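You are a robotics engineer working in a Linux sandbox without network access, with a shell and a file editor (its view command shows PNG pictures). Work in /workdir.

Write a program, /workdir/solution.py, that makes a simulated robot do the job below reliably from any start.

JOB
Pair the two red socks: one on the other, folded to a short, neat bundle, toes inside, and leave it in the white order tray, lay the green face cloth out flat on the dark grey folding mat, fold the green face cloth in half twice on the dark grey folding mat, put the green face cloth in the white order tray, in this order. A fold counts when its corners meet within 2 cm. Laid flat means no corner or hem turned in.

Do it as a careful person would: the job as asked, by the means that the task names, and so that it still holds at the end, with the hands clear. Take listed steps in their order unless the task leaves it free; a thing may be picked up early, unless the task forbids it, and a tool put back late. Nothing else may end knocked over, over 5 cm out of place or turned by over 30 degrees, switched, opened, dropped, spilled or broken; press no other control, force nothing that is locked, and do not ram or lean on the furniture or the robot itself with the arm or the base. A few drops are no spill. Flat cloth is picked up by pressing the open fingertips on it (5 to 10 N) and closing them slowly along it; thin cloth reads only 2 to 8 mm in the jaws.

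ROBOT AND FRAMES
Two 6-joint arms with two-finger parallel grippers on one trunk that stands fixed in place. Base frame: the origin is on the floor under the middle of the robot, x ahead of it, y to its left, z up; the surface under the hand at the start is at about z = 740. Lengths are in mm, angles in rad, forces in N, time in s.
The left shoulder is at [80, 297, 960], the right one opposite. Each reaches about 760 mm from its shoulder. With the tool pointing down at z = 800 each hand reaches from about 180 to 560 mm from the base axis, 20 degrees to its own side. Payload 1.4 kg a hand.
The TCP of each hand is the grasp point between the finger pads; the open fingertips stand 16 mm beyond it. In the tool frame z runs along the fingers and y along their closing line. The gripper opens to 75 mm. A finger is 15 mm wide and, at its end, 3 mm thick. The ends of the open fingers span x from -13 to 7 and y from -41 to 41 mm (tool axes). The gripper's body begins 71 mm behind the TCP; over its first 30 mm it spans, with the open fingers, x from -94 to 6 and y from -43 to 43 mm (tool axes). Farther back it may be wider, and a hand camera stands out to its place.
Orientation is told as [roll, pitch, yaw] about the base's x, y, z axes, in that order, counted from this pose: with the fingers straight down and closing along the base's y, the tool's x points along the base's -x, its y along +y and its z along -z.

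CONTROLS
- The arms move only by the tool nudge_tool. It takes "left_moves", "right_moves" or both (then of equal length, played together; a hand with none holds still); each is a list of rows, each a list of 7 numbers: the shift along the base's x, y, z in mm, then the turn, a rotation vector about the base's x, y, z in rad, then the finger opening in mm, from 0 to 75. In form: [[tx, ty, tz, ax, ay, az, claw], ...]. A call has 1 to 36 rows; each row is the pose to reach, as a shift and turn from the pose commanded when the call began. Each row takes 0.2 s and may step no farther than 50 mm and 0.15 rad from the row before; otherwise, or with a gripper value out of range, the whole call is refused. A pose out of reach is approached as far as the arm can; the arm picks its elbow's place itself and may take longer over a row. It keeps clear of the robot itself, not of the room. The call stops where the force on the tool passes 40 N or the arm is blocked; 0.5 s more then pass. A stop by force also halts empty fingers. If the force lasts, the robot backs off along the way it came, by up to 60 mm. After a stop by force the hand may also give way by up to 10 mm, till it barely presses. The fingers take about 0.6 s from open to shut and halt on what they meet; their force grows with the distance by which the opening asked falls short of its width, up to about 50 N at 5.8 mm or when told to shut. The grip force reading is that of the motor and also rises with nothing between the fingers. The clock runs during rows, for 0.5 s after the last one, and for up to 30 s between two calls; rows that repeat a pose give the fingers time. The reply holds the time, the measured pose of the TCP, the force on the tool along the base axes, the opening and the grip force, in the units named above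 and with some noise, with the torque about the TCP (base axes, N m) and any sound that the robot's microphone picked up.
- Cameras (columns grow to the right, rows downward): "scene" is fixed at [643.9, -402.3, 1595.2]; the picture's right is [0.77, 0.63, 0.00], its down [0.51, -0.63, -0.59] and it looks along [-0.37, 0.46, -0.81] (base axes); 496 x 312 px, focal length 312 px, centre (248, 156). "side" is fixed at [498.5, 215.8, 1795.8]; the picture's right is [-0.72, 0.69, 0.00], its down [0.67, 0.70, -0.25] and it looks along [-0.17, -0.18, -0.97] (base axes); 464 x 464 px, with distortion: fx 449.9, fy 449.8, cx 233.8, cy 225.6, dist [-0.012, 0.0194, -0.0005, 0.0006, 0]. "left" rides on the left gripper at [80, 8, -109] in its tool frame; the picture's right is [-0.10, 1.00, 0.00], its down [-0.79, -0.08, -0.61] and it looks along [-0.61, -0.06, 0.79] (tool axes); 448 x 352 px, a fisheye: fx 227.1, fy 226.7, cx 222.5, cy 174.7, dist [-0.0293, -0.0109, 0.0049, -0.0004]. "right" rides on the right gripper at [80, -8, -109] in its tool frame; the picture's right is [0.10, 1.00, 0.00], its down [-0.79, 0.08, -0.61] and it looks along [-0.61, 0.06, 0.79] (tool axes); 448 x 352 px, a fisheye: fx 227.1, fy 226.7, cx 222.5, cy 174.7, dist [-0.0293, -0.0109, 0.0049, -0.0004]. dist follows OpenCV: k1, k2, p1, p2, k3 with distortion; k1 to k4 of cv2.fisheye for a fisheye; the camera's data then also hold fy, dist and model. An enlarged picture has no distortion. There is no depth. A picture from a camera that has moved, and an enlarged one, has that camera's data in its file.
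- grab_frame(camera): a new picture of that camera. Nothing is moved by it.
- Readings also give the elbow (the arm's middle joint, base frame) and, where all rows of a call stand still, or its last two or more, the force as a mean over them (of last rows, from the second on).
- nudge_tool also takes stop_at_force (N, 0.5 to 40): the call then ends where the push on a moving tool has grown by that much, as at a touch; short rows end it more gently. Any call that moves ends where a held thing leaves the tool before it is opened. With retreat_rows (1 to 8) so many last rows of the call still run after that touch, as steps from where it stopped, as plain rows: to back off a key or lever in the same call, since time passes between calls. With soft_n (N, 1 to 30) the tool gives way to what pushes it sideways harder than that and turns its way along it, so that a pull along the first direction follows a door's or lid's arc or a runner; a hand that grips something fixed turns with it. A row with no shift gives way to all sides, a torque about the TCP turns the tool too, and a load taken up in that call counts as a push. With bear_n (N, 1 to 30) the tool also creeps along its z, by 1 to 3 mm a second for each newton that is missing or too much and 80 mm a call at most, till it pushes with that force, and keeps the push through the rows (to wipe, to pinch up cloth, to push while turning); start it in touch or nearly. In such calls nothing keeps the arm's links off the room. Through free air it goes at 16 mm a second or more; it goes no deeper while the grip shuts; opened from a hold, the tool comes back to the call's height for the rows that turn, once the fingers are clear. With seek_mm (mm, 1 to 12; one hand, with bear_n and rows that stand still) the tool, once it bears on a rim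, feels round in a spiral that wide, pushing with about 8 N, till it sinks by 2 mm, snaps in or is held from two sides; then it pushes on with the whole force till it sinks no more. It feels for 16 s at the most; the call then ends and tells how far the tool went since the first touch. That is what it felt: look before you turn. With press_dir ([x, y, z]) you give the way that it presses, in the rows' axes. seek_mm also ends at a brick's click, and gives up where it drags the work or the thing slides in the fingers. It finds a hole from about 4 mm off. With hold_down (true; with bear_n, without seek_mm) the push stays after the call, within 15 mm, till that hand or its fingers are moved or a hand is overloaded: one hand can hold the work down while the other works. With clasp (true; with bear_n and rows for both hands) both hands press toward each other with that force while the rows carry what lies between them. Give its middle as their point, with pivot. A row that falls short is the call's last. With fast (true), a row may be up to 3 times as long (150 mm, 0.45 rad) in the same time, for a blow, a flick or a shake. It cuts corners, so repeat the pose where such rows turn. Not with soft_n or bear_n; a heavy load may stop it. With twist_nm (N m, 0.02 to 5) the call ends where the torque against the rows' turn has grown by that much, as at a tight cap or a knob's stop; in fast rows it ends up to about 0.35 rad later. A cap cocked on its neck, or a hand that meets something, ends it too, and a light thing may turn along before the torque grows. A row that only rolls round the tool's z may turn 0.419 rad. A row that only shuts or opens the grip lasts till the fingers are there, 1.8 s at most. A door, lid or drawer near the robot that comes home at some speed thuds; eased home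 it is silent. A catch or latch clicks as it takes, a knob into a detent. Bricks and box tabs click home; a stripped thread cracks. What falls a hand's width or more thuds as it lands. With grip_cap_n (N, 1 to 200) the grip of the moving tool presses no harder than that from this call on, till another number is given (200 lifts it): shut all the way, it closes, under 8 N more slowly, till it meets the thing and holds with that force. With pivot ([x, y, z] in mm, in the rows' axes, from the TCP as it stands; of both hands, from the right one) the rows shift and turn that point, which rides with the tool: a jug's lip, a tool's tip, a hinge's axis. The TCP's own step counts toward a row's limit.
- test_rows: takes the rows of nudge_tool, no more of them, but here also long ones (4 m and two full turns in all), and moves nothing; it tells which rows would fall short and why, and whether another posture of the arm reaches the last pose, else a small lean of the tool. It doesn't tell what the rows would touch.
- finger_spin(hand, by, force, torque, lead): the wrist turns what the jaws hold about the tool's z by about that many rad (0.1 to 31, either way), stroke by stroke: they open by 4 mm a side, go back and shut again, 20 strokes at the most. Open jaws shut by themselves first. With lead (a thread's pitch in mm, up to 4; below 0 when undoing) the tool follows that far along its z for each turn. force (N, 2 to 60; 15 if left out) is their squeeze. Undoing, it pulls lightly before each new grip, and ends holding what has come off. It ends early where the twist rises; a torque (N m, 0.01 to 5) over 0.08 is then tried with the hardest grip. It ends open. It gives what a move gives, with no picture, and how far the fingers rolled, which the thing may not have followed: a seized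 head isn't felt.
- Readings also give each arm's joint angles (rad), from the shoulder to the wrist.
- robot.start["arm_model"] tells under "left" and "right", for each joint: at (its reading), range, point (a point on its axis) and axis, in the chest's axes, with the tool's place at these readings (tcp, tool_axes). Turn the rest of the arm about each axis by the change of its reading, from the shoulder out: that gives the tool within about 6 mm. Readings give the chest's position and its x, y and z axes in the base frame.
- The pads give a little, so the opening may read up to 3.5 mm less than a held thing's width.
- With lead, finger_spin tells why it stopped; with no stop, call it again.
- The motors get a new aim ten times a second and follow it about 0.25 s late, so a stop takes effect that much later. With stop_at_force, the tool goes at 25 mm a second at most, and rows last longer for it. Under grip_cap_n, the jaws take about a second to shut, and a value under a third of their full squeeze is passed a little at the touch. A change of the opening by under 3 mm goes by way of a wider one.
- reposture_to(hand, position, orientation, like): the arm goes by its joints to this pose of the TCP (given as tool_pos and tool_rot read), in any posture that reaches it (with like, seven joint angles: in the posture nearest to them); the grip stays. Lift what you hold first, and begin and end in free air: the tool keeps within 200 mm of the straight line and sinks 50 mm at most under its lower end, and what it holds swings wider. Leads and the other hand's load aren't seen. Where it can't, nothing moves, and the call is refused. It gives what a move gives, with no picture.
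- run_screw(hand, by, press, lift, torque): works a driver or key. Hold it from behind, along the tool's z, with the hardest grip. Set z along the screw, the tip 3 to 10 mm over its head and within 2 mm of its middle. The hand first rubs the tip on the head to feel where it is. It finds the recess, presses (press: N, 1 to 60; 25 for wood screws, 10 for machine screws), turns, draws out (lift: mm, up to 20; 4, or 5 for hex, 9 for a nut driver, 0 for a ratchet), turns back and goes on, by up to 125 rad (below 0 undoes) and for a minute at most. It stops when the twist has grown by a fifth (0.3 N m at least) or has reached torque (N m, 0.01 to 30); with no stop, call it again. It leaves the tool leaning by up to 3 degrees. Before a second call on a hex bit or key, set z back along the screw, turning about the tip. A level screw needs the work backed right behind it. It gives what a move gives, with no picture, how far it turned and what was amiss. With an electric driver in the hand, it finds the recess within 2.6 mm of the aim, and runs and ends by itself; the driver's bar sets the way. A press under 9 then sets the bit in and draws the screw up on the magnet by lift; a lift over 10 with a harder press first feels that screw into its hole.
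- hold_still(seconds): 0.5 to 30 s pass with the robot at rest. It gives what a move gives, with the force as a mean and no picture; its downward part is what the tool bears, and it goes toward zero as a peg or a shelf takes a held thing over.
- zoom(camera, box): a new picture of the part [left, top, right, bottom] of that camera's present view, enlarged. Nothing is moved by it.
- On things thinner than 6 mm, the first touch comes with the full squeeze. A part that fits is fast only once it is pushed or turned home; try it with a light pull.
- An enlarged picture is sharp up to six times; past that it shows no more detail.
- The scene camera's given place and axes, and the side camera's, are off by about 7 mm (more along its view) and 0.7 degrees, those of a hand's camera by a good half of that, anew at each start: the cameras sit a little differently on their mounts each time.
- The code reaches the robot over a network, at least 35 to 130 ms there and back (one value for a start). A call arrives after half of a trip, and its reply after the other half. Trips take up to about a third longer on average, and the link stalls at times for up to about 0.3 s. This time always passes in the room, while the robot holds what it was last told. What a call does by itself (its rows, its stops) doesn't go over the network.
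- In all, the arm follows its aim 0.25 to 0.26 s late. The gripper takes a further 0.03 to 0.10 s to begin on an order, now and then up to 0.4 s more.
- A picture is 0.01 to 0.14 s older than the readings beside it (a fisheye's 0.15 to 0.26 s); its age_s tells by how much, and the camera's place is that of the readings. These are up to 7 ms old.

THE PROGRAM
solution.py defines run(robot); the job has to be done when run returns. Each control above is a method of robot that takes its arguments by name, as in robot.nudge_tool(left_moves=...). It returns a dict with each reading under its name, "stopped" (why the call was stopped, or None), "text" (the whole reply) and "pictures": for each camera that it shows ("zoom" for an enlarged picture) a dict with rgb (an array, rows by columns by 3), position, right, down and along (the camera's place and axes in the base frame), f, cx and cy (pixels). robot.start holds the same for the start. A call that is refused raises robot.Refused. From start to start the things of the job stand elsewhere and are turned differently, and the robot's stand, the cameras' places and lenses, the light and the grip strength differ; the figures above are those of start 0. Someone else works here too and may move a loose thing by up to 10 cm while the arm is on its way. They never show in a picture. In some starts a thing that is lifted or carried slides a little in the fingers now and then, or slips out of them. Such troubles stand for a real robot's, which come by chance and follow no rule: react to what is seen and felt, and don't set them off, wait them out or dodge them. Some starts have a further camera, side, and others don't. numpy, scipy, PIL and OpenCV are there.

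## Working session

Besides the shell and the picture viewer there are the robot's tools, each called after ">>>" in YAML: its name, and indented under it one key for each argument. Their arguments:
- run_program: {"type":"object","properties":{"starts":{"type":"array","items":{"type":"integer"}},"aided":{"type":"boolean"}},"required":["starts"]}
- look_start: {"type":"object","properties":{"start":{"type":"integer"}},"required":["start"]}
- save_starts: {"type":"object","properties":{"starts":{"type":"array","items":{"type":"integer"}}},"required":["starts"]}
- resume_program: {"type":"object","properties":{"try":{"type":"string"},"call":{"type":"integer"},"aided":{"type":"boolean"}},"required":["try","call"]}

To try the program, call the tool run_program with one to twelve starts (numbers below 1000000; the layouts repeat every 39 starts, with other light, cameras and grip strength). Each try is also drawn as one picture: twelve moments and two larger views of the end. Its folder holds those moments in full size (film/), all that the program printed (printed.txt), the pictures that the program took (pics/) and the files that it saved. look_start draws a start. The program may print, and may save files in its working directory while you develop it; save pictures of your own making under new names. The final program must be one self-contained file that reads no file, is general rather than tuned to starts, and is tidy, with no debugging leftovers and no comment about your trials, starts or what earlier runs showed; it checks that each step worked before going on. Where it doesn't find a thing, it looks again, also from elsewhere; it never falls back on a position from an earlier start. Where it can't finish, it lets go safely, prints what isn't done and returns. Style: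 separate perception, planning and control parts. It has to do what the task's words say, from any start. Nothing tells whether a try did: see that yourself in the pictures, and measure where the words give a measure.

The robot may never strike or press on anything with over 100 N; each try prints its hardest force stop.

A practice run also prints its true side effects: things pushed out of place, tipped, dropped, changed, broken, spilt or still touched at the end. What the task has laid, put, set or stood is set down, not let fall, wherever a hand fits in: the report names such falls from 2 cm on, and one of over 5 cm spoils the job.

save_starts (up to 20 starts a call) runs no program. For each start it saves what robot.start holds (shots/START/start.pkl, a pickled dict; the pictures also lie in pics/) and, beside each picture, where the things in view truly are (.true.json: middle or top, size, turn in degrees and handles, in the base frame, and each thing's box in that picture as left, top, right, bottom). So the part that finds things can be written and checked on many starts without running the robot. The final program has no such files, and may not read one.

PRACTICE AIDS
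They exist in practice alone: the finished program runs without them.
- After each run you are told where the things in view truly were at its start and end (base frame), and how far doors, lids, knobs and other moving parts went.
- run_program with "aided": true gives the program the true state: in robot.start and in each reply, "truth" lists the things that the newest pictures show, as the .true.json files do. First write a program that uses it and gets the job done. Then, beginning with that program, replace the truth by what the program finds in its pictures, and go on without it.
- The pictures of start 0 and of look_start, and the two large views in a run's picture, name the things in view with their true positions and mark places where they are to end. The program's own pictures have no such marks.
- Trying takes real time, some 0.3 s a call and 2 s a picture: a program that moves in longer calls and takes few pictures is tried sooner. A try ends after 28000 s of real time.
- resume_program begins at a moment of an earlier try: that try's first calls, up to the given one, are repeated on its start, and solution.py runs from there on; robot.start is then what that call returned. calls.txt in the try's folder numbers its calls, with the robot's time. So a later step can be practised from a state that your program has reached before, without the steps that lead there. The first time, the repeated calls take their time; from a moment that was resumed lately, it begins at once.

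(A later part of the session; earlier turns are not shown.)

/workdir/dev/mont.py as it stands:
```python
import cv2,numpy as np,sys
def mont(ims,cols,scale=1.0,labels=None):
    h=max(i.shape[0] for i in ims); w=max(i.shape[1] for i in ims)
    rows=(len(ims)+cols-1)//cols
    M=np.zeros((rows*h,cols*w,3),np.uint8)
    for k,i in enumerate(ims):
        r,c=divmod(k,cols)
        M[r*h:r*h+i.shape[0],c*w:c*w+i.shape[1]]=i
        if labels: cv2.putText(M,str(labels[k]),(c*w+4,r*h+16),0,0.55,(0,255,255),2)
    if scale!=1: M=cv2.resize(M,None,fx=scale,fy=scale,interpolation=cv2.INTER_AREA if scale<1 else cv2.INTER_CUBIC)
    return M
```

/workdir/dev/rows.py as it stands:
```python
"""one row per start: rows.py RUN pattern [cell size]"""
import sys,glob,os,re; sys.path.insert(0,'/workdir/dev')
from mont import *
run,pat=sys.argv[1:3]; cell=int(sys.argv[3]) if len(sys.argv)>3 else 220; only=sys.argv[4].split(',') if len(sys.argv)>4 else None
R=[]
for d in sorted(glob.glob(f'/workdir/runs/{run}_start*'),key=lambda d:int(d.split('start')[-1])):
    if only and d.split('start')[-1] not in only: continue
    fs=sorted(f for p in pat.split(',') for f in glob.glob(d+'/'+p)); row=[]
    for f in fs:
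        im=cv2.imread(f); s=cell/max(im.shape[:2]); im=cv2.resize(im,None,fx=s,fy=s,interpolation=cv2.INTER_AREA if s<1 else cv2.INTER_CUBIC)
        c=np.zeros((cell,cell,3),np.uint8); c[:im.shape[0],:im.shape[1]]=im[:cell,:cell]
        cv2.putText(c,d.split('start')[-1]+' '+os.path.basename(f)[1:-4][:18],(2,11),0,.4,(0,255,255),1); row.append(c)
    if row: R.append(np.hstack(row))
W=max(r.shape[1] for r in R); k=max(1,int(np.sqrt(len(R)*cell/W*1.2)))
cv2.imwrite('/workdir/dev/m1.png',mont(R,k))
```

>>> run_program:
  starts: [0,1,2,3,5,6,7,8,9,10,12,13]
  aided: true

```text
start 0: the program ran to its end; ended at 346 s after 224 calls; force stops 0; side effects: none; picture: runs/011_start0/film.png
truly, at the start (base frame, mm): white order tray top [390.0, 399.0, 745.0], turned 97.0 degrees; red sock middle [287.0, 130.0, 746.0]; red sock middle [437.0, 110.0, 746.0]; green face cloth middle [373.0, -164.0, 760.0]; dark grey folding mat top [350.0, 130.0, 742.0], turned 90.0 degrees; white order tray middle [390.0, 399.0, 761.0], turned -83.0 degrees; brown folding box lid flap middle [330.0, -357.0, 741.0], turned to 0.0 degrees (shut 90.0, open 0.0)
truly, at the end (base frame, mm): white order tray top [389.0, 401.0, 745.0], turned 96.0 degrees; red sock middle [334.0, 559.0, 749.0]; red sock middle [422.0, 559.0, 757.0]; green face cloth middle [402.0, 22.0, 753.0]; dark grey folding mat top [350.0, 130.0, 742.0], turned 90.0 degrees; brown folding box left back ear middle [217.0, -549.0, 741.0], turned to 0.0 degrees (shut 90.0, open 0.0); brown folding box left lid wing middle [228.0, -447.0, 741.0], turned to 0.0 degrees (shut 90.0, open 0.0); brown folding box back wall middle [330.0, -548.0, 741.0], turned to -0.0 degrees (shut 90.0,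 open 0.0); brown folding box lid middle [330.0, -450.0, 741.0], turned to 0.0 degrees (shut 90.0, open 0.0); brown folding box left side middle [217.0, -652.0, 741.0], turned to -0.0 degrees (shut 90.0, open 0.0); white order tray middle [389.0, 401.0, 761.0], turned -84.0 degrees; brown folding box middle [330.0, -652.0, 741.0], turned 0.0 degrees; brown folding box lid flap middle [330.0, -357.0, 741.0], turned to 0.0 degrees (shut 90.0, open 0.0); brown folding box right lid wing middle [432.0, -447.0, 741.0], turned to 0.0 degrees (shut 90.0, open 0.0); brown folding box right back ear middle [443.0, -549.0, 741.0], turned to 0.0 degrees (shut 90.0, open 0.0); brown folding box right side middle [443.0, -652.0, 741.0], turned to -0.0 degrees (shut 90.0, open 0.0)
truly, parts that move: brown folding box lid flap turns from 90 (shut) to 0 (open) degrees: 0 at the start, 0 to 0 on the way, 0 at the end; brown folding box left back ear turns from 90 (shut) to 0 (open) degrees: 0 at the start, 0 to 0 on the way, 0 at the end; brown folding box left lid wing turns from 90 (shut) to 0 (open) degrees: 0 at the start, 0 to 0 on the way, 0 at the end; brown folding box back wall turns from 90 (shut) to 0 (open) degrees: -0 at the start, -0 to -0 on the way, -0 at the end; brown folding box lid turns from 90 (shut) to 0 (open) degrees: 0 at the start, 0 to 0 on the way, 0 at the end; brown folding box left side turns from 90 (shut) to 0 (open) degrees: -0 at the start, -0 to -0 on the way, -0 at the end; brown folding box right lid wing turns from 90 (shut) to 0 (open) degrees: 0 at the start, 0 to 0 on the way, 0 at the end; brown folding box right back ear turns from 90 (shut) to 0 (open) degrees: 0 at the start, 0 to 0 on the way, 0 at the end

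start 1: the program ran to its end; ended at 240 s after 133 calls; force stops 1, the hardest at 40 N; side effects: none; picture: runs/011_start1/film.png
truly, at the start (base frame, mm): white order tray top [500.0, 215.0, 744.0], turned 90.0 degrees; red sock middle [437.0, -70.0, 746.0]; red sock middle [587.0, -90.0, 746.0]; green face cloth middle [549.0, -364.0, 757.0]; dark grey folding mat top [500.0, -70.0, 742.0], turned 90.0 degrees; white order tray middle [500.0, 215.0, 760.0], turned -90.0 degrees; brown folding box lid flap middle [480.0, -557.0, 741.0], turned to 0.0 degrees (shut 90.0, open 0.0)
truly, at the end (base frame, mm): white order tray top [500.0, 215.0, 744.0], turned 90.0 degrees; red sock middle [323.0, 357.0, 747.0]; red sock middle [520.0, -25.0, 749.0]; green face cloth middle [440.0, -65.0, 749.0]; dark grey folding mat top [500.0, -70.0, 742.0], turned 90.0 degrees; brown folding box left lid wing middle [378.0, -647.0, 741.0], turned to 0.0 degrees (shut 90.0, open 0.0); brown folding box lid flap middle [480.0, -557.0, 741.0], turned to 0.0 degrees (shut 90.0, open 0.0); brown folding box lid middle [480.0, -650.0, 741.0], turned to 0.0 degrees (shut 90.0, open 0.0); brown folding box left back ear middle [367.0, -749.0, 741.0], turned to 0.0 degrees (shut 90.0, open 0.0); blue t-shirt middle [554.0, 620.0, 742.0]; brown folding box back wall middle [480.0, -748.0, 741.0], turned to -0.0 degrees (shut 90.0, open 0.0); brown folding box right lid wing middle [582.0, -647.0, 741.0], turned to 0.0 degrees (shut 90.0, open 0.0); white order tray middle [500.0, 215.0, 760.0], turned -90.0 degrees; brown folding box left side middle [367.0, -852.0, 741.0], turned to -0.0 degrees (shut 90.0, open 0.0)
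truly, parts that move: brown folding box lid flap turns from 90 (shut) to 0 (open) degrees: 0 at the start, 0 to 0 on the way, 0 at the end; brown folding box left lid wing turns from 90 (shut) to 0 (open) degrees: 0 at the start, 0 to 0 on the way, 0 at the end; brown folding box lid turns from 90 (shut) to 0 (open) degrees: 0 at the start, 0 to 0 on the way, 0 at the end; brown folding box left back ear turns from 90 (shut) to 0 (open) degrees: 0 at the start, 0 to 0 on the way, 0 at the end; brown folding box back wall turns from 90 (shut) to 0 (open) degrees: -0 at the start, -0 to -0 on the way, -0 at the end; brown folding box right lid wing turns from 90 (shut) to 0 (open) degrees: 0 at the start, 0 to 0 on the way, 0 at the end; brown folding box left side turns from 90 (shut) to 0 (open) degrees: -0 at the start, -0 to -0 on the way, -0 at the end

start 2: the program ran to its end; ended at 327 s after 193 calls; force stops 0; side effects: none; picture: runs/011_start2/film.png
truly, at the start (base frame, mm): white order tray top [450.0, 265.0, 744.0], turned 90.0 degrees; red sock middle [387.0, -20.0, 746.0]; red sock middle [537.0, -40.0, 746.0]; green face cloth middle [414.0, -303.0, 760.0]; dark grey folding mat top [450.0, -20.0, 742.0], turned 90.0 degrees; white order tray middle [450.0, 265.0, 760.0], turned -90.0 degrees; brown folding box lid flap middle [430.0, -507.0, 741.0], turned to 0.0 degrees (shut 90.0, open 0.0)
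truly, at the end (base frame, mm): white order tray top [450.0, 265.0, 744.0], turned 90.0 degrees; red sock middle [324.0, 411.0, 751.0]; red sock middle [390.0, 425.0, 761.0]; green face cloth middle [339.0, 57.0, 754.0]; dark grey folding mat top [450.0, -20.0, 742.0], turned 90.0 degrees; brown folding box left lid wing middle [328.0, -597.0, 741.0], turned to 0.0 degrees (shut 90.0, open 0.0); brown folding box lid flap middle [430.0, -507.0, 741.0], turned to 0.0 degrees (shut 90.0, open 0.0); brown folding box lid middle [430.0, -600.0, 741.0], turned to 0.0 degrees (shut 90.0, open 0.0); brown folding box left back ear middle [317.0, -699.0, 741.0], turned to 0.0 degrees (shut 90.0, open 0.0); brown folding box back wall middle [430.0, -698.0, 741.0], turned to -0.0 degrees (shut 90.0, open 0.0); brown folding box right lid wing middle [532.0, -597.0, 741.0], turned to 0.0 degrees (shut 90.0, open 0.0); blue t-shirt middle [504.0, 670.0, 742.0]; white order tray middle [450.0, 265.0, 760.0], turned -90.0 degrees; brown folding box left side middle [317.0, -802.0, 741.0], turned to -0.0 degrees (shut 90.0, open 0.0); brown folding box right back ear middle [543.0, -699.0, 741.0], turned to 0.0 degrees (shut 90.0, open 0.0); brown folding box middle [430.0, -802.0, 741.0], turned 0.0 degrees
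truly, parts that move: brown folding box lid flap turns from 90 (shut) to 0 (open) degrees: 0 at the start, 0 to 0 on the way, 0 at the end; brown folding box left lid wing turns from 90 (shut) to 0 (open) degrees: 0 at the start, 0 to 0 on the way, 0 at the end; brown folding box lid turns from 90 (shut) to 0 (open) degrees: 0 at the start, 0 to 0 on the way, 0 at the end; brown folding box left back ear turns from 90 (shut) to 0 (open) degrees: 0 at the start, 0 to 0 on the way, 0 at the end; brown folding box back wall turns from 90 (shut) to 0 (open) degrees: -0 at the start, -0 to -0 on the way, -0 at the end; brown folding box right lid wing turns from 90 (shut) to 0 (open) degrees: 0 at the start, 0 to 0 on the way, 0 at the end; brown folding box left side turns from 90 (shut) to 0 (open) degrees: -0 at the start, -0 to -0 on the way, -0 at the end; brown folding box right back ear turns from 90 (shut) to 0 (open) degrees: 0 at the start, 0 to 0 on the way, 0 at the end

start 3: the program ran to its end; ended at 366 s after 180 calls; force stops 0; side effects: none; picture: runs/011_start3/film.png
truly, at the start (base frame, mm): white order tray top [431.0, 366.0, 744.0], turned -89.0 degrees; red sock middle [287.0, 80.0, 746.0]; red sock middle [437.0, 60.0, 746.0]; green face cloth middle [378.0, -203.0, 760.0]; dark grey folding mat top [350.0, 80.0, 742.0], turned 90.0 degrees; white order tray middle [431.0, 366.0, 760.0], turned 91.0 degrees; brown folding box lid flap middle [330.0, -407.0, 741.0], turned to 0.0 degrees (shut 90.0, open 0.0)
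truly, at the end (base frame, mm): white order tray top [431.0, 366.0, 744.0], turned -89.0 degrees; red sock middle [356.0, 502.0, 749.0]; red sock middle [437.0, 503.0, 760.0]; green face cloth middle [328.0, 114.0, 749.0]; dark grey folding mat top [350.0, 80.0, 742.0], turned 90.0 degrees; brown folding box left lid wing middle [228.0, -497.0, 741.0], turned to 0.0 degrees (shut 90.0, open 0.0); brown folding box lid middle [330.0, -500.0, 741.0], turned to 0.0 degrees (shut 90.0, open 0.0); brown folding box left back ear middle [217.0, -599.0, 741.0], turned to 0.0 degrees (shut 90.0, open 0.0); brown folding box lid flap middle [330.0, -407.0, 741.0], turned to 0.0 degrees (shut 90.0, open 0.0); brown folding box back wall middle [330.0, -598.0, 741.0], turned to -0.0 degrees (shut 90.0, open 0.0); brown folding box right lid wing middle [432.0, -497.0, 741.0], turned to 0.0 degrees (shut 90.0, open 0.0); white order tray middle [431.0, 366.0, 760.0], turned 91.0 degrees; brown folding box right back ear middle [443.0, -599.0, 741.0], turned to 0.0 degrees (shut 90.0, open 0.0); brown folding box left side middle [217.0, -702.0, 741.0], turned to -0.0 degrees (shut 90.0, open 0.0); brown folding box middle [330.0, -702.0, 741.0], turned 0.0 degrees; brown folding box right side middle [443.0, -702.0, 741.0], turned to -0.0 degrees (shut 90.0, open 0.0)
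truly, parts that move: brown folding box lid flap turns from 90 (shut) to 0 (open) degrees: 0 at the start, 0 to 0 on the way, 0 at the end; brown folding box left lid wing turns from 90 (shut) to 0 (open) degrees: 0 at the start, 0 to 0 on the way, 0 at the end; brown folding box lid turns from 90 (shut) to 0 (open) degrees: 0 at the start, 0 to 0 on the way, 0 at the end; brown folding box left back ear turns from 90 (shut) to 0 (open) degrees: 0 at the start, 0 to 0 on the way, 0 at the end; brown folding box back wall turns from 90 (shut) to 0 (open) degrees: -0 at the start, -0 to -0 on the way, -0 at the end; brown folding box right lid wing turns from 90 (shut) to 0 (open) degrees: 0 at the start, 0 to 0 on the way, 0 at the end; brown folding box left side turns from 90 (shut) to 0 (open) degrees: -0 at the start, -0 to -0 on the way, -0 at the end; brown folding box right back ear turns from 90 (shut) to 0 (open) degrees: 0 at the start, 0 to 0 on the way, 0 at the end

start 5: the program ran to its end; ended at 248 s after 145 calls; force stops 0; side effects: none; picture: runs/011_start5/film.png
truly, at the start (base frame, mm): white order tray top [564.0, 317.0, 744.0], turned -87.0 degrees; red sock middle [437.0, 30.0, 746.0]; red sock middle [587.0, 10.0, 746.0]; green face cloth middle [471.0, -257.0, 759.0]; dark grey folding mat top [500.0, 30.0, 742.0], turned 90.0 degrees; white order tray middle [564.0, 317.0, 760.0], turned 93.0 degrees
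truly, at the end (base frame, mm): white order tray top [564.0, 317.0, 744.0], turned -87.0 degrees; red sock middle [335.0, 444.0, 744.0]; red sock middle [386.0, 458.0, 759.0]; green face cloth middle [443.0, 56.0, 747.0]; dark grey folding mat top [500.0, 30.0, 742.0], turned 90.0 degrees; brown folding box left lid wing middle [378.0, -547.0, 741.0], turned to 0.0 degrees (shut 90.0, open 0.0); brown folding box left back ear middle [367.0, -649.0, 741.0], turned to 0.0 degrees (shut 90.0, open 0.0); brown folding box lid flap middle [480.0, -457.0, 741.0], turned to 0.0 degrees (shut 90.0, open 0.0); brown folding box lid middle [480.0, -550.0, 741.0], turned to 0.0 degrees (shut 90.0, open 0.0); brown folding box back wall middle [480.0, -648.0, 741.0], turned to -0.0 degrees (shut 90.0, open 0.0); brown folding box left side middle [367.0, -752.0, 741.0], turned to -0.0 degrees (shut 90.0, open 0.0); brown folding box right lid wing middle [582.0, -547.0, 741.0], turned to 0.0 degrees (shut 90.0, open 0.0); brown folding box middle [480.0, -752.0, 741.0], turned 0.0 degrees; white order tray middle [564.0, 317.0, 760.0], turned 93.0 degrees; blue t-shirt middle [554.0, 720.0, 742.0]; brown folding box right back ear middle [593.0, -649.0, 741.0], turned to 0.0 degrees (shut 90.0, open 0.0)
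truly, parts that move: brown folding box left lid wing turns from 90 (shut) to 0 (open) degrees: 0 at the start, 0 to 0 on the way, 0 at the end; brown folding box left back ear turns from 90 (shut) to 0 (open) degrees: 0 at the start, 0 to 0 on the way, 0 at the end; brown folding box lid flap turns from 90 (shut) to 0 (open) degrees: 0 at the start, 0 to 0 on the way, 0 at the end; brown folding box lid turns from 90 (shut) to 0 (open) degrees: 0 at the start, 0 to 0 on the way, 0 at the end; brown folding box back wall turns from 90 (shut) to 0 (open) degrees: -0 at the start, -0 to -0 on the way, -0 at the end; brown folding box left side turns from 90 (shut) to 0 (open) degrees: -0 at the start, -0 to -0 on the way, -0 at the end; brown folding box right lid wing turns from 90 (shut) to 0 (open) degrees: 0 at the start, 0 to 0 on the way, 0 at the end; brown folding box right back ear turns from 90 (shut) to 0 (open) degrees: 0 at the start, 0 to 0 on the way, 0 at the end

start 6: the program ran to its end; ended at 383 s after 200 calls; force stops 1, the hardest at 40 N; side effects: none; picture: runs/011_start6/film.png
truly, at the start (base frame, mm): white order tray top [450.0, 365.0, 744.0], turned 90.0 degrees; red sock middle [387.0, 80.0, 746.0]; red sock middle [576.0, 54.0, 746.0]; green face cloth middle [474.0, -202.0, 758.0]; dark grey folding mat top [450.0, 80.0, 742.0], turned 90.0 degrees; white order tray middle [450.0, 365.0, 760.0], turned -90.0 degrees; brown folding box lid flap middle [430.0, -407.0, 741.0], turned to 0.0 degrees (shut 90.0, open 0.0)
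truly, at the end (base frame, mm): white order tray top [450.0, 365.0, 744.0], turned 90.0 degrees; red sock middle [346.0, 503.0, 751.0]; red sock middle [299.0, 522.0, 757.0]; green face cloth middle [469.0, 108.0, 755.0]; dark grey folding mat top [450.0, 80.0, 742.0], turned 90.0 degrees; brown folding box left lid wing middle [328.0, -497.0, 741.0], turned to 0.0 degrees (shut 90.0, open 0.0); brown folding box left back ear middle [317.0, -599.0, 741.0], turned to 0.0 degrees (shut 90.0, open 0.0); brown folding box lid middle [430.0, -500.0, 741.0], turned to 0.0 degrees (shut 90.0, open 0.0); brown folding box lid flap middle [430.0, -407.0, 741.0], turned to 0.0 degrees (shut 90.0, open 0.0); brown folding box back wall middle [430.0, -598.0, 741.0], turned to -0.0 degrees (shut 90.0, open 0.0); brown folding box left side middle [317.0, -702.0, 741.0], turned to -0.0 degrees (shut 90.0, open 0.0); white order tray middle [450.0, 365.0, 760.0], turned -90.0 degrees; brown folding box middle [430.0, -702.0, 741.0], turned 0.0 degrees; brown folding box right lid wing middle [532.0, -497.0, 741.0], turned to 0.0 degrees (shut 90.0, open 0.0); brown folding box right back ear middle [543.0, -599.0, 741.0], turned to 0.0 degrees (shut 90.0, open 0.0); brown folding box left front ear middle [317.0, -804.0, 741.0], turned to -0.0 degrees (shut 90.0, open 0.0)
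truly, parts that move: brown folding box lid flap turns from 90 (shut) to 0 (open) degrees: 0 at the start, 0 to 0 on the way, 0 at the end; brown folding box left lid wing turns from 90 (shut) to 0 (open) degrees: 0 at the start, 0 to 0 on the way, 0 at the end; brown folding box left back ear turns from 90 (shut) to 0 (open) degrees: 0 at the start, 0 to 0 on the way, 0 at the end; brown folding box lid turns from 90 (shut) to 0 (open) degrees: 0 at the start, 0 to 0 on the way, 0 at the end; brown folding box back wall turns from 90 (shut) to 0 (open) degrees: -0 at the start, -0 to -0 on the way, -0 at the end; brown folding box left side turns from 90 (shut) to 0 (open) degrees: -0 at the start, -0 to -0 on the way, -0 at the end; brown folding box right lid wing turns from 90 (shut) to 0 (open) degrees: 0 at the start, 0 to 0 on the way, 0 at the end; brown folding box right back ear turns from 90 (shut) to 0 (open) degrees: 0 at the start, 0 to 0 on the way, 0 at the end

start 7: the program ran to its end; ended at 310 s after 188 calls; force stops 0; side effects: none; picture: runs/011_start7/film.png
truly, at the start (base frame, mm): white order tray top [350.0, 365.0, 744.0], turned 90.0 degrees; red sock middle [287.0, 80.0, 746.0]; red sock middle [437.0, 60.0, 746.0]; green face cloth middle [331.0, -201.0, 759.0]; dark grey folding mat top [350.0, 80.0, 742.0], turned 90.0 degrees; white order tray middle [350.0, 365.0, 760.0], turned -90.0 degrees; brown folding box lid flap middle [330.0, -407.0, 741.0], turned to 0.0 degrees (shut 90.0, open 0.0)
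truly, at the end (base frame, mm): white order tray top [350.0, 365.0, 744.0], turned 90.0 degrees; red sock middle [342.0, 508.0, 749.0]; red sock middle [421.0, 509.0, 759.0]; green face cloth middle [277.0, 77.0, 748.0]; dark grey folding mat top [350.0, 80.0, 742.0], turned 90.0 degrees; brown folding box left lid wing middle [228.0, -497.0, 741.0], turned to 0.0 degrees (shut 90.0, open 0.0); brown folding box lid middle [330.0, -500.0, 741.0], turned to 0.0 degrees (shut 90.0, open 0.0); brown folding box left back ear middle [217.0, -599.0, 741.0], turned to 0.0 degrees (shut 90.0, open 0.0); brown folding box lid flap middle [330.0, -407.0, 741.0], turned to 0.0 degrees (shut 90.0, open 0.0); brown folding box back wall middle [330.0, -598.0, 741.0], turned to -0.0 degrees (shut 90.0, open 0.0); white order tray middle [350.0, 365.0, 760.0], turned -90.0 degrees; brown folding box right lid wing middle [432.0, -497.0, 741.0], turned to 0.0 degrees (shut 90.0, open 0.0); brown folding box left side middle [217.0, -702.0, 741.0], turned to -0.0 degrees (shut 90.0, open 0.0); brown folding box right back ear middle [443.0, -599.0, 741.0], turned to 0.0 degrees (shut 90.0, open 0.0); brown folding box middle [330.0, -702.0, 741.0], turned 0.0 degrees; brown folding box right side middle [443.0, -702.0, 741.0], turned to -0.0 degrees (shut 90.0, open 0.0)
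truly, parts that move: brown folding box lid flap turns from 90 (shut) to 0 (open) degrees: 0 at the start, 0 to 0 on the way, 0 at the end; brown folding box left lid wing turns from 90 (shut) to 0 (open) degrees: 0 at the start, 0 to 0 on the way, 0 at the end; brown folding box lid turns from 90 (shut) to 0 (open) degrees: 0 at the start, 0 to 0 on the way, 0 at the end; brown folding box left back ear turns from 90 (shut) to 0 (open) degrees: 0 at the start, 0 to 0 on the way, 0 at the end; brown folding box back wall turns from 90 (shut) to 0 (open) degrees: -0 at the start, -0 to -0 on the way, -0 at the end; brown folding box right lid wing turns from 90 (shut) to 0 (open) degrees: 0 at the start, 0 to 0 on the way, 0 at the end; brown folding box right back ear turns from 90 (shut) to 0 (open) degrees: 0 at the start, 0 to 0 on the way, 0 at the end; brown folding box left side turns from 90 (shut) to 0 (open) degrees: -0 at the start, -0 to -0 on the way, -0 at the end

start 8: the program ran to its end; ended at 254 s after 140 calls; force stops 0; side effects: none; picture: runs/011_start8/film.png
truly, at the start (base frame, mm): white order tray top [500.0, 265.0, 744.0], turned 90.0 degrees; red sock middle [437.0, -20.0, 746.0]; red sock middle [587.0, -40.0, 746.0]; green face cloth middle [505.0, -295.0, 759.0]; dark grey folding mat top [500.0, -20.0, 742.0], turned 90.0 degrees; white order tray middle [500.0, 265.0, 760.0], turned -90.0 degrees
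truly, at the end (base frame, mm): white order tray top [500.0, 265.0, 744.0], turned 90.0 degrees; red sock middle [315.0, 403.0, 746.0]; red sock middle [390.0, 30.0, 745.0]; green face cloth middle [419.0, -10.0, 747.0]; dark grey folding mat top [500.0, -20.0, 742.0], turned 90.0 degrees; brown folding box left lid wing middle [378.0, -597.0, 741.0], turned to 0.0 degrees (shut 90.0, open 0.0); brown folding box lid flap middle [480.0, -507.0, 741.0], turned to 0.0 degrees (shut 90.0, open 0.0); brown folding box left back ear middle [367.0, -699.0, 741.0], turned to 0.0 degrees (shut 90.0, open 0.0); brown folding box lid middle [480.0, -600.0, 741.0], turned to 0.0 degrees (shut 90.0, open 0.0); brown folding box back wall middle [480.0, -698.0, 741.0], turned to -0.0 degrees (shut 90.0, open 0.0); brown folding box left side middle [367.0, -802.0, 741.0], turned to -0.0 degrees (shut 90.0, open 0.0); white order tray middle [500.0, 265.0, 760.0], turned -90.0 degrees; brown folding box right lid wing middle [582.0, -597.0, 741.0], turned to 0.0 degrees (shut 90.0, open 0.0); blue t-shirt middle [554.0, 670.0, 742.0]; brown folding box middle [480.0, -802.0, 741.0], turned 0.0 degrees; brown folding box right back ear middle [593.0, -699.0, 741.0], turned to 0.0 degrees (shut 90.0, open 0.0)
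truly, parts that move: brown folding box left lid wing turns from 90 (shut) to 0 (open) degrees: 0 at the start, 0 to 0 on the way, 0 at the end; brown folding box lid flap turns from 90 (shut) to 0 (open) degrees: 0 at the start, 0 to 0 on the way, 0 at the end; brown folding box left back ear turns from 90 (shut) to 0 (open) degrees: 0 at the start, 0 to 0 on the way, 0 at the end; brown folding box lid turns from 90 (shut) to 0 (open) degrees: 0 at the start, 0 to 0 on the way, 0 at the end; brown folding box back wall turns from 90 (shut) to 0 (open) degrees: -0 at the start, -0 to -0 on the way, -0 at the end; brown folding box left side turns from 90 (shut) to 0 (open) degrees: -0 at the start, -0 to -0 on the way, -0 at the end; brown folding box right lid wing turns from 90 (shut) to 0 (open) degrees: 0 at the start, 0 to 0 on the way, 0 at the end; brown folding box right back ear turns from 90 (shut) to 0 (open) degrees: 0 at the start, 0 to 0 on the way, 0 at the end

start 9: the program ran to its end; ended at 251 s after 141 calls; force stops 0; side effects: none; picture: runs/011_start9/film.png
truly, at the start (base frame, mm): white order tray top [500.0, 365.0, 744.0], turned 90.0 degrees; red sock middle [437.0, 80.0, 746.0]; red sock middle [587.0, 60.0, 746.0]; green face cloth middle [456.0, -206.0, 759.0]; dark grey folding mat top [500.0, 80.0, 742.0], turned 90.0 degrees; white order tray middle [500.0, 365.0, 760.0], turned -90.0 degrees; brown folding box lid flap middle [480.0, -407.0, 741.0], turned to 0.0 degrees (shut 90.0, open 0.0)
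truly, at the end (base frame, mm): white order tray top [500.0, 365.0, 744.0], turned 90.0 degrees; red sock middle [321.0, 507.0, 747.0]; red sock middle [297.0, 509.0, 762.0]; green face cloth middle [432.0, 50.0, 745.0]; dark grey folding mat top [500.0, 80.0, 742.0], turned 90.0 degrees; brown folding box left lid wing middle [378.0, -497.0, 741.0], turned to 0.0 degrees (shut 90.0, open 0.0); brown folding box left back ear middle [367.0, -599.0, 741.0], turned to 0.0 degrees (shut 90.0, open 0.0); brown folding box lid middle [480.0, -500.0, 741.0], turned to 0.0 degrees (shut 90.0, open 0.0); brown folding box left side middle [367.0, -702.0, 741.0], turned to -0.0 degrees (shut 90.0, open 0.0); brown folding box lid flap middle [480.0, -407.0, 741.0], turned to 0.0 degrees (shut 90.0, open 0.0); brown folding box back wall middle [480.0, -598.0, 741.0], turned to -0.0 degrees (shut 90.0, open 0.0); white order tray middle [500.0, 365.0, 760.0], turned -90.0 degrees; brown folding box middle [480.0, -702.0, 741.0], turned 0.0 degrees; brown folding box left front ear middle [367.0, -804.0, 741.0], turned to -0.0 degrees (shut 90.0, open 0.0); brown folding box right lid wing middle [582.0, -497.0, 741.0], turned to 0.0 degrees (shut 90.0, open 0.0); brown folding box right back ear middle [593.0, -599.0, 741.0], turned to 0.0 degrees (shut 90.0, open 0.0)
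truly, parts that move: brown folding box lid flap turns from 90 (shut) to 0 (open) degrees: 0 at the start, 0 to 0 on the way, 0 at the end; brown folding box left lid wing turns from 90 (shut) to 0 (open) degrees: 0 at the start, 0 to 0 on the way, 0 at the end; brown folding box left back ear turns from 90 (shut) to 0 (open) degrees: 0 at the start, 0 to 0 on the way, 0 at the end; brown folding box lid turns from 90 (shut) to 0 (open) degrees: 0 at the start, 0 to 0 on the way, 0 at the end; brown folding box left side turns from 90 (shut) to 0 (open) degrees: -0 at the start, -0 to -0 on the way, -0 at the end; brown folding box back wall turns from 90 (shut) to 0 (open) degrees: -0 at the start, -0 to -0 on the way, -0 at the end; brown folding box left front ear turns from 90 (shut) to 0 (open) degrees: -0 at the start, -0 to -0 on the way, -0 at the end; brown folding box right lid wing turns from 90 (shut) to 0 (open) degrees: 0 at the start, 0 to 0 on the way, 0 at the end

start 10: the program ran to its end; ended at 319 s after 194 calls; force stops 0; side effects: none; picture: runs/011_start10/film.png
truly, at the start (base frame, mm): white order tray top [450.0, 265.0, 744.0], turned 90.0 degrees; red sock middle [387.0, -20.0, 746.0]; red sock middle [537.0, -40.0, 746.0]; green face cloth middle [469.0, -304.0, 759.0]; dark grey folding mat top [450.0, -20.0, 742.0], turned 90.0 degrees; white order tray middle [450.0, 265.0, 760.0], turned -90.0 degrees
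truly, at the end (base frame, mm): white order tray top [449.0, 266.0, 744.0], turned 90.0 degrees; red sock middle [316.0, 407.0, 750.0]; red sock middle [301.0, 415.0, 770.0]; green face cloth middle [314.0, -30.0, 751.0]; dark grey folding mat top [450.0, -20.0, 742.0], turned 90.0 degrees; white order tray middle [449.0, 266.0, 760.0], turned -90.0 degrees
truly, parts that move: brown folding box left lid wing turns from 90 (shut) to 0 (open) degrees: 0 at the start, 0 to 0 on the way, 0 at the end; brown folding box lid flap turns from 90 (shut) to 0 (open) degrees: 0 at the start, 0 to 0 on the way, 0 at the end; brown folding box lid turns from 90 (shut) to 0 (open) degrees: 0 at the start, 0 to 0 on the way, 0 at the end; brown folding box left back ear turns from 90 (shut) to 0 (open) degrees: 0 at the start, 0 to 0 on the way, 0 at the end; brown folding box back wall turns from 90 (shut) to 0 (open) degrees: -0 at the start, -0 to -0 on the way, -0 at the end; brown folding box right lid wing turns from 90 (shut) to 0 (open) degrees: 0 at the start, 0 to 0 on the way, 0 at the end; brown folding box left side turns from 90 (shut) to 0 (open) degrees: -0 at the start, -0 to -0 on the way, -0 at the end; brown folding box right back ear turns from 90 (shut) to 0 (open) degrees: 0 at the start, 0 to 0 on the way, 0 at the end

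start 12: the program ran to its end; ended at 279 s after 154 calls; force stops 0; side effects: none; picture: runs/011_start12/film.png
truly, at the start (base frame, mm): white order tray top [500.0, 415.0, 744.0], turned 90.0 degrees; red sock middle [437.0, 130.0, 746.0]; red sock middle [587.0, 110.0, 746.0]; green face cloth middle [494.0, -138.0, 759.0]; dark grey folding mat top [500.0, 130.0, 742.0], turned 90.0 degrees; white order tray middle [500.0, 415.0, 760.0], turned -90.0 degrees
truly, at the end (base frame, mm): white order tray top [500.0, 415.0, 744.0], turned 90.0 degrees; red sock middle [325.0, 559.0, 749.0]; red sock middle [309.0, 581.0, 760.0]; green face cloth middle [452.0, 139.0, 745.0]; dark grey folding mat top [500.0, 130.0, 742.0], turned 90.0 degrees; brown folding box left back ear middle [367.0, -549.0, 741.0], turned to 0.0 degrees (shut 90.0, open 0.0); brown folding box left lid wing middle [378.0, -447.0, 741.0], turned to 0.0 degrees (shut 90.0, open 0.0); brown folding box left side middle [367.0, -652.0, 741.0], turned to -0.0 degrees (shut 90.0, open 0.0); brown folding box lid middle [480.0, -450.0, 741.0], turned to 0.0 degrees (shut 90.0, open 0.0); brown folding box back wall middle [480.0, -548.0, 741.0], turned to -0.0 degrees (shut 90.0, open 0.0); white order tray middle [500.0, 415.0, 760.0], turned -90.0 degrees; brown folding box lid flap middle [480.0, -357.0, 741.0], turned to 0.0 degrees (shut 90.0, open 0.0); brown folding box middle [480.0, -652.0, 741.0], turned 0.0 degrees; brown folding box left front ear middle [367.0, -754.0, 741.0], turned to -0.0 degrees (shut 90.0, open 0.0); brown folding box right lid wing middle [582.0, -447.0, 741.0], turned to 0.0 degrees (shut 90.0, open 0.0); brown folding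 box right back ear middle [593.0, -549.0, 741.0], turned to 0.0 degrees (shut 90.0, open 0.0)
truly, parts that move: brown folding box left back ear turns from 90 (shut) to 0 (open) degrees: 0 at the start, 0 to 0 on the way, 0 at the end; brown folding box left lid wing turns from 90 (shut) to 0 (open) degrees: 0 at the start, 0 to 0 on the way, 0 at the end; brown folding box left side turns from 90 (shut) to 0 (open) degrees: -0 at the start, -0 to -0 on the way, -0 at the end; brown folding box lid turns from 90 (shut) to 0 (open) degrees: 0 at the start, 0 to 0 on the way, 0 at the end; brown folding box back wall turns from 90 (shut) to 0 (open) degrees: -0 at the start, -0 to -0 on the way, -0 at the end; brown folding box lid flap turns from 90 (shut) to 0 (open) degrees: 0 at the start, 0 to 0 on the way, 0 at the end; brown folding box left front ear turns from 90 (shut) to 0 (open) degrees: -0 at the start, -0 to -0 on the way, -0 at the end; brown folding box right lid wing turns from 90 (shut) to 0 (open) degrees: 0 at the start, 0 to 0 on the way, 0 at the end

start 13: the program ran to its end; ended at 455 s after 276 calls; force stops 0; side effects: none; picture: runs/011_start13/film.png
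truly, at the start (base frame, mm): white order tray top [450.0, 365.0, 744.0], turned 90.0 degrees; red sock middle [387.0, 80.0, 746.0]; red sock middle [569.0, 60.0, 746.0]; green face cloth middle [425.0, -216.0, 760.0]; dark grey folding mat top [450.0, 80.0, 742.0], turned 90.0 degrees; white order tray middle [450.0, 365.0, 760.0], turned -90.0 degrees
truly, at the end (base frame, mm): white order tray top [449.0, 366.0, 744.0], turned 90.0 degrees; red sock middle [347.0, 520.0, 748.0]; red sock middle [392.0, 515.0, 767.0]; green face cloth middle [383.0, 61.0, 750.0]; dark grey folding mat top [450.0, 80.0, 742.0], turned 90.0 degrees; brown folding box left lid wing middle [328.0, -497.0, 741.0], turned to 0.0 degrees (shut 90.0, open 0.0); brown folding box left back ear middle [317.0, -599.0, 741.0], turned to 0.0 degrees (shut 90.0, open 0.0); brown folding box lid middle [430.0, -500.0, 741.0], turned to 0.0 degrees (shut 90.0, open 0.0); brown folding box back wall middle [430.0, -598.0, 741.0], turned to -0.0 degrees (shut 90.0, open 0.0); brown folding box lid flap middle [430.0, -407.0, 741.0], turned to 0.0 degrees (shut 90.0, open 0.0); brown folding box left side middle [317.0, -702.0, 741.0], turned to -0.0 degrees (shut 90.0, open 0.0); white order tray middle [449.0, 366.0, 760.0], turned -90.0 degrees; brown folding box middle [430.0, -702.0, 741.0], turned 0.0 degrees; brown folding box right lid wing middle [532.0, -497.0, 741.0], turned to 0.0 degrees (shut 90.0, open 0.0); brown folding box left front ear middle [317.0, -804.0, 741.0], turned to -0.0 degrees (shut 90.0, open 0.0); brown folding box front wall middle [430.0, -805.0, 741.0], turned to -0.0 degrees (shut 90.0, open 0.0)
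truly, parts that move: brown folding box left lid wing turns from 90 (shut) to 0 (open) degrees: 0 at the start, 0 to 0 on the way, 0 at the end; brown folding box left back ear turns from 90 (shut) to 0 (open) degrees: 0 at the start, 0 to 0 on the way, 0 at the end; brown folding box lid turns from 90 (shut) to 0 (open) degrees: 0 at the start, 0 to 0 on the way, 0 at the end; brown folding box back wall turns from 90 (shut) to 0 (open) degrees: -0 at the start, -0 to -0 on the way, -0 at the end; brown folding box left side turns from 90 (shut) to 0 (open) degrees: -0 at the start, -0 to -0 on the way, -0 at the end; brown folding box lid flap turns from 90 (shut) to 0 (open) degrees: 0 at the start, 0 to 0 on the way, 0 at the end; brown folding box right lid wing turns from 90 (shut) to 0 (open) degrees: 0 at the start, 0 to 0 on the way, 0 at the end; brown folding box right back ear turns from 90 (shut) to 0 (open) degrees: 0 at the start, 0 to 0 on the way, 0 at the end
```

```bash
cd /workdir && python dev/rows.py 011 "s*_flat.png,s*_f1v*.png,s*_f2w*.png" 250 0,1,2,3,5,6 && cp dev/m1.png dev/m2.png && python dev/rows.py 011 "s*_flat.png,s*_f1v*.png,s*_f2w*.png" 250 7,8,9,10,12,13
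```

```text
(no output)
```

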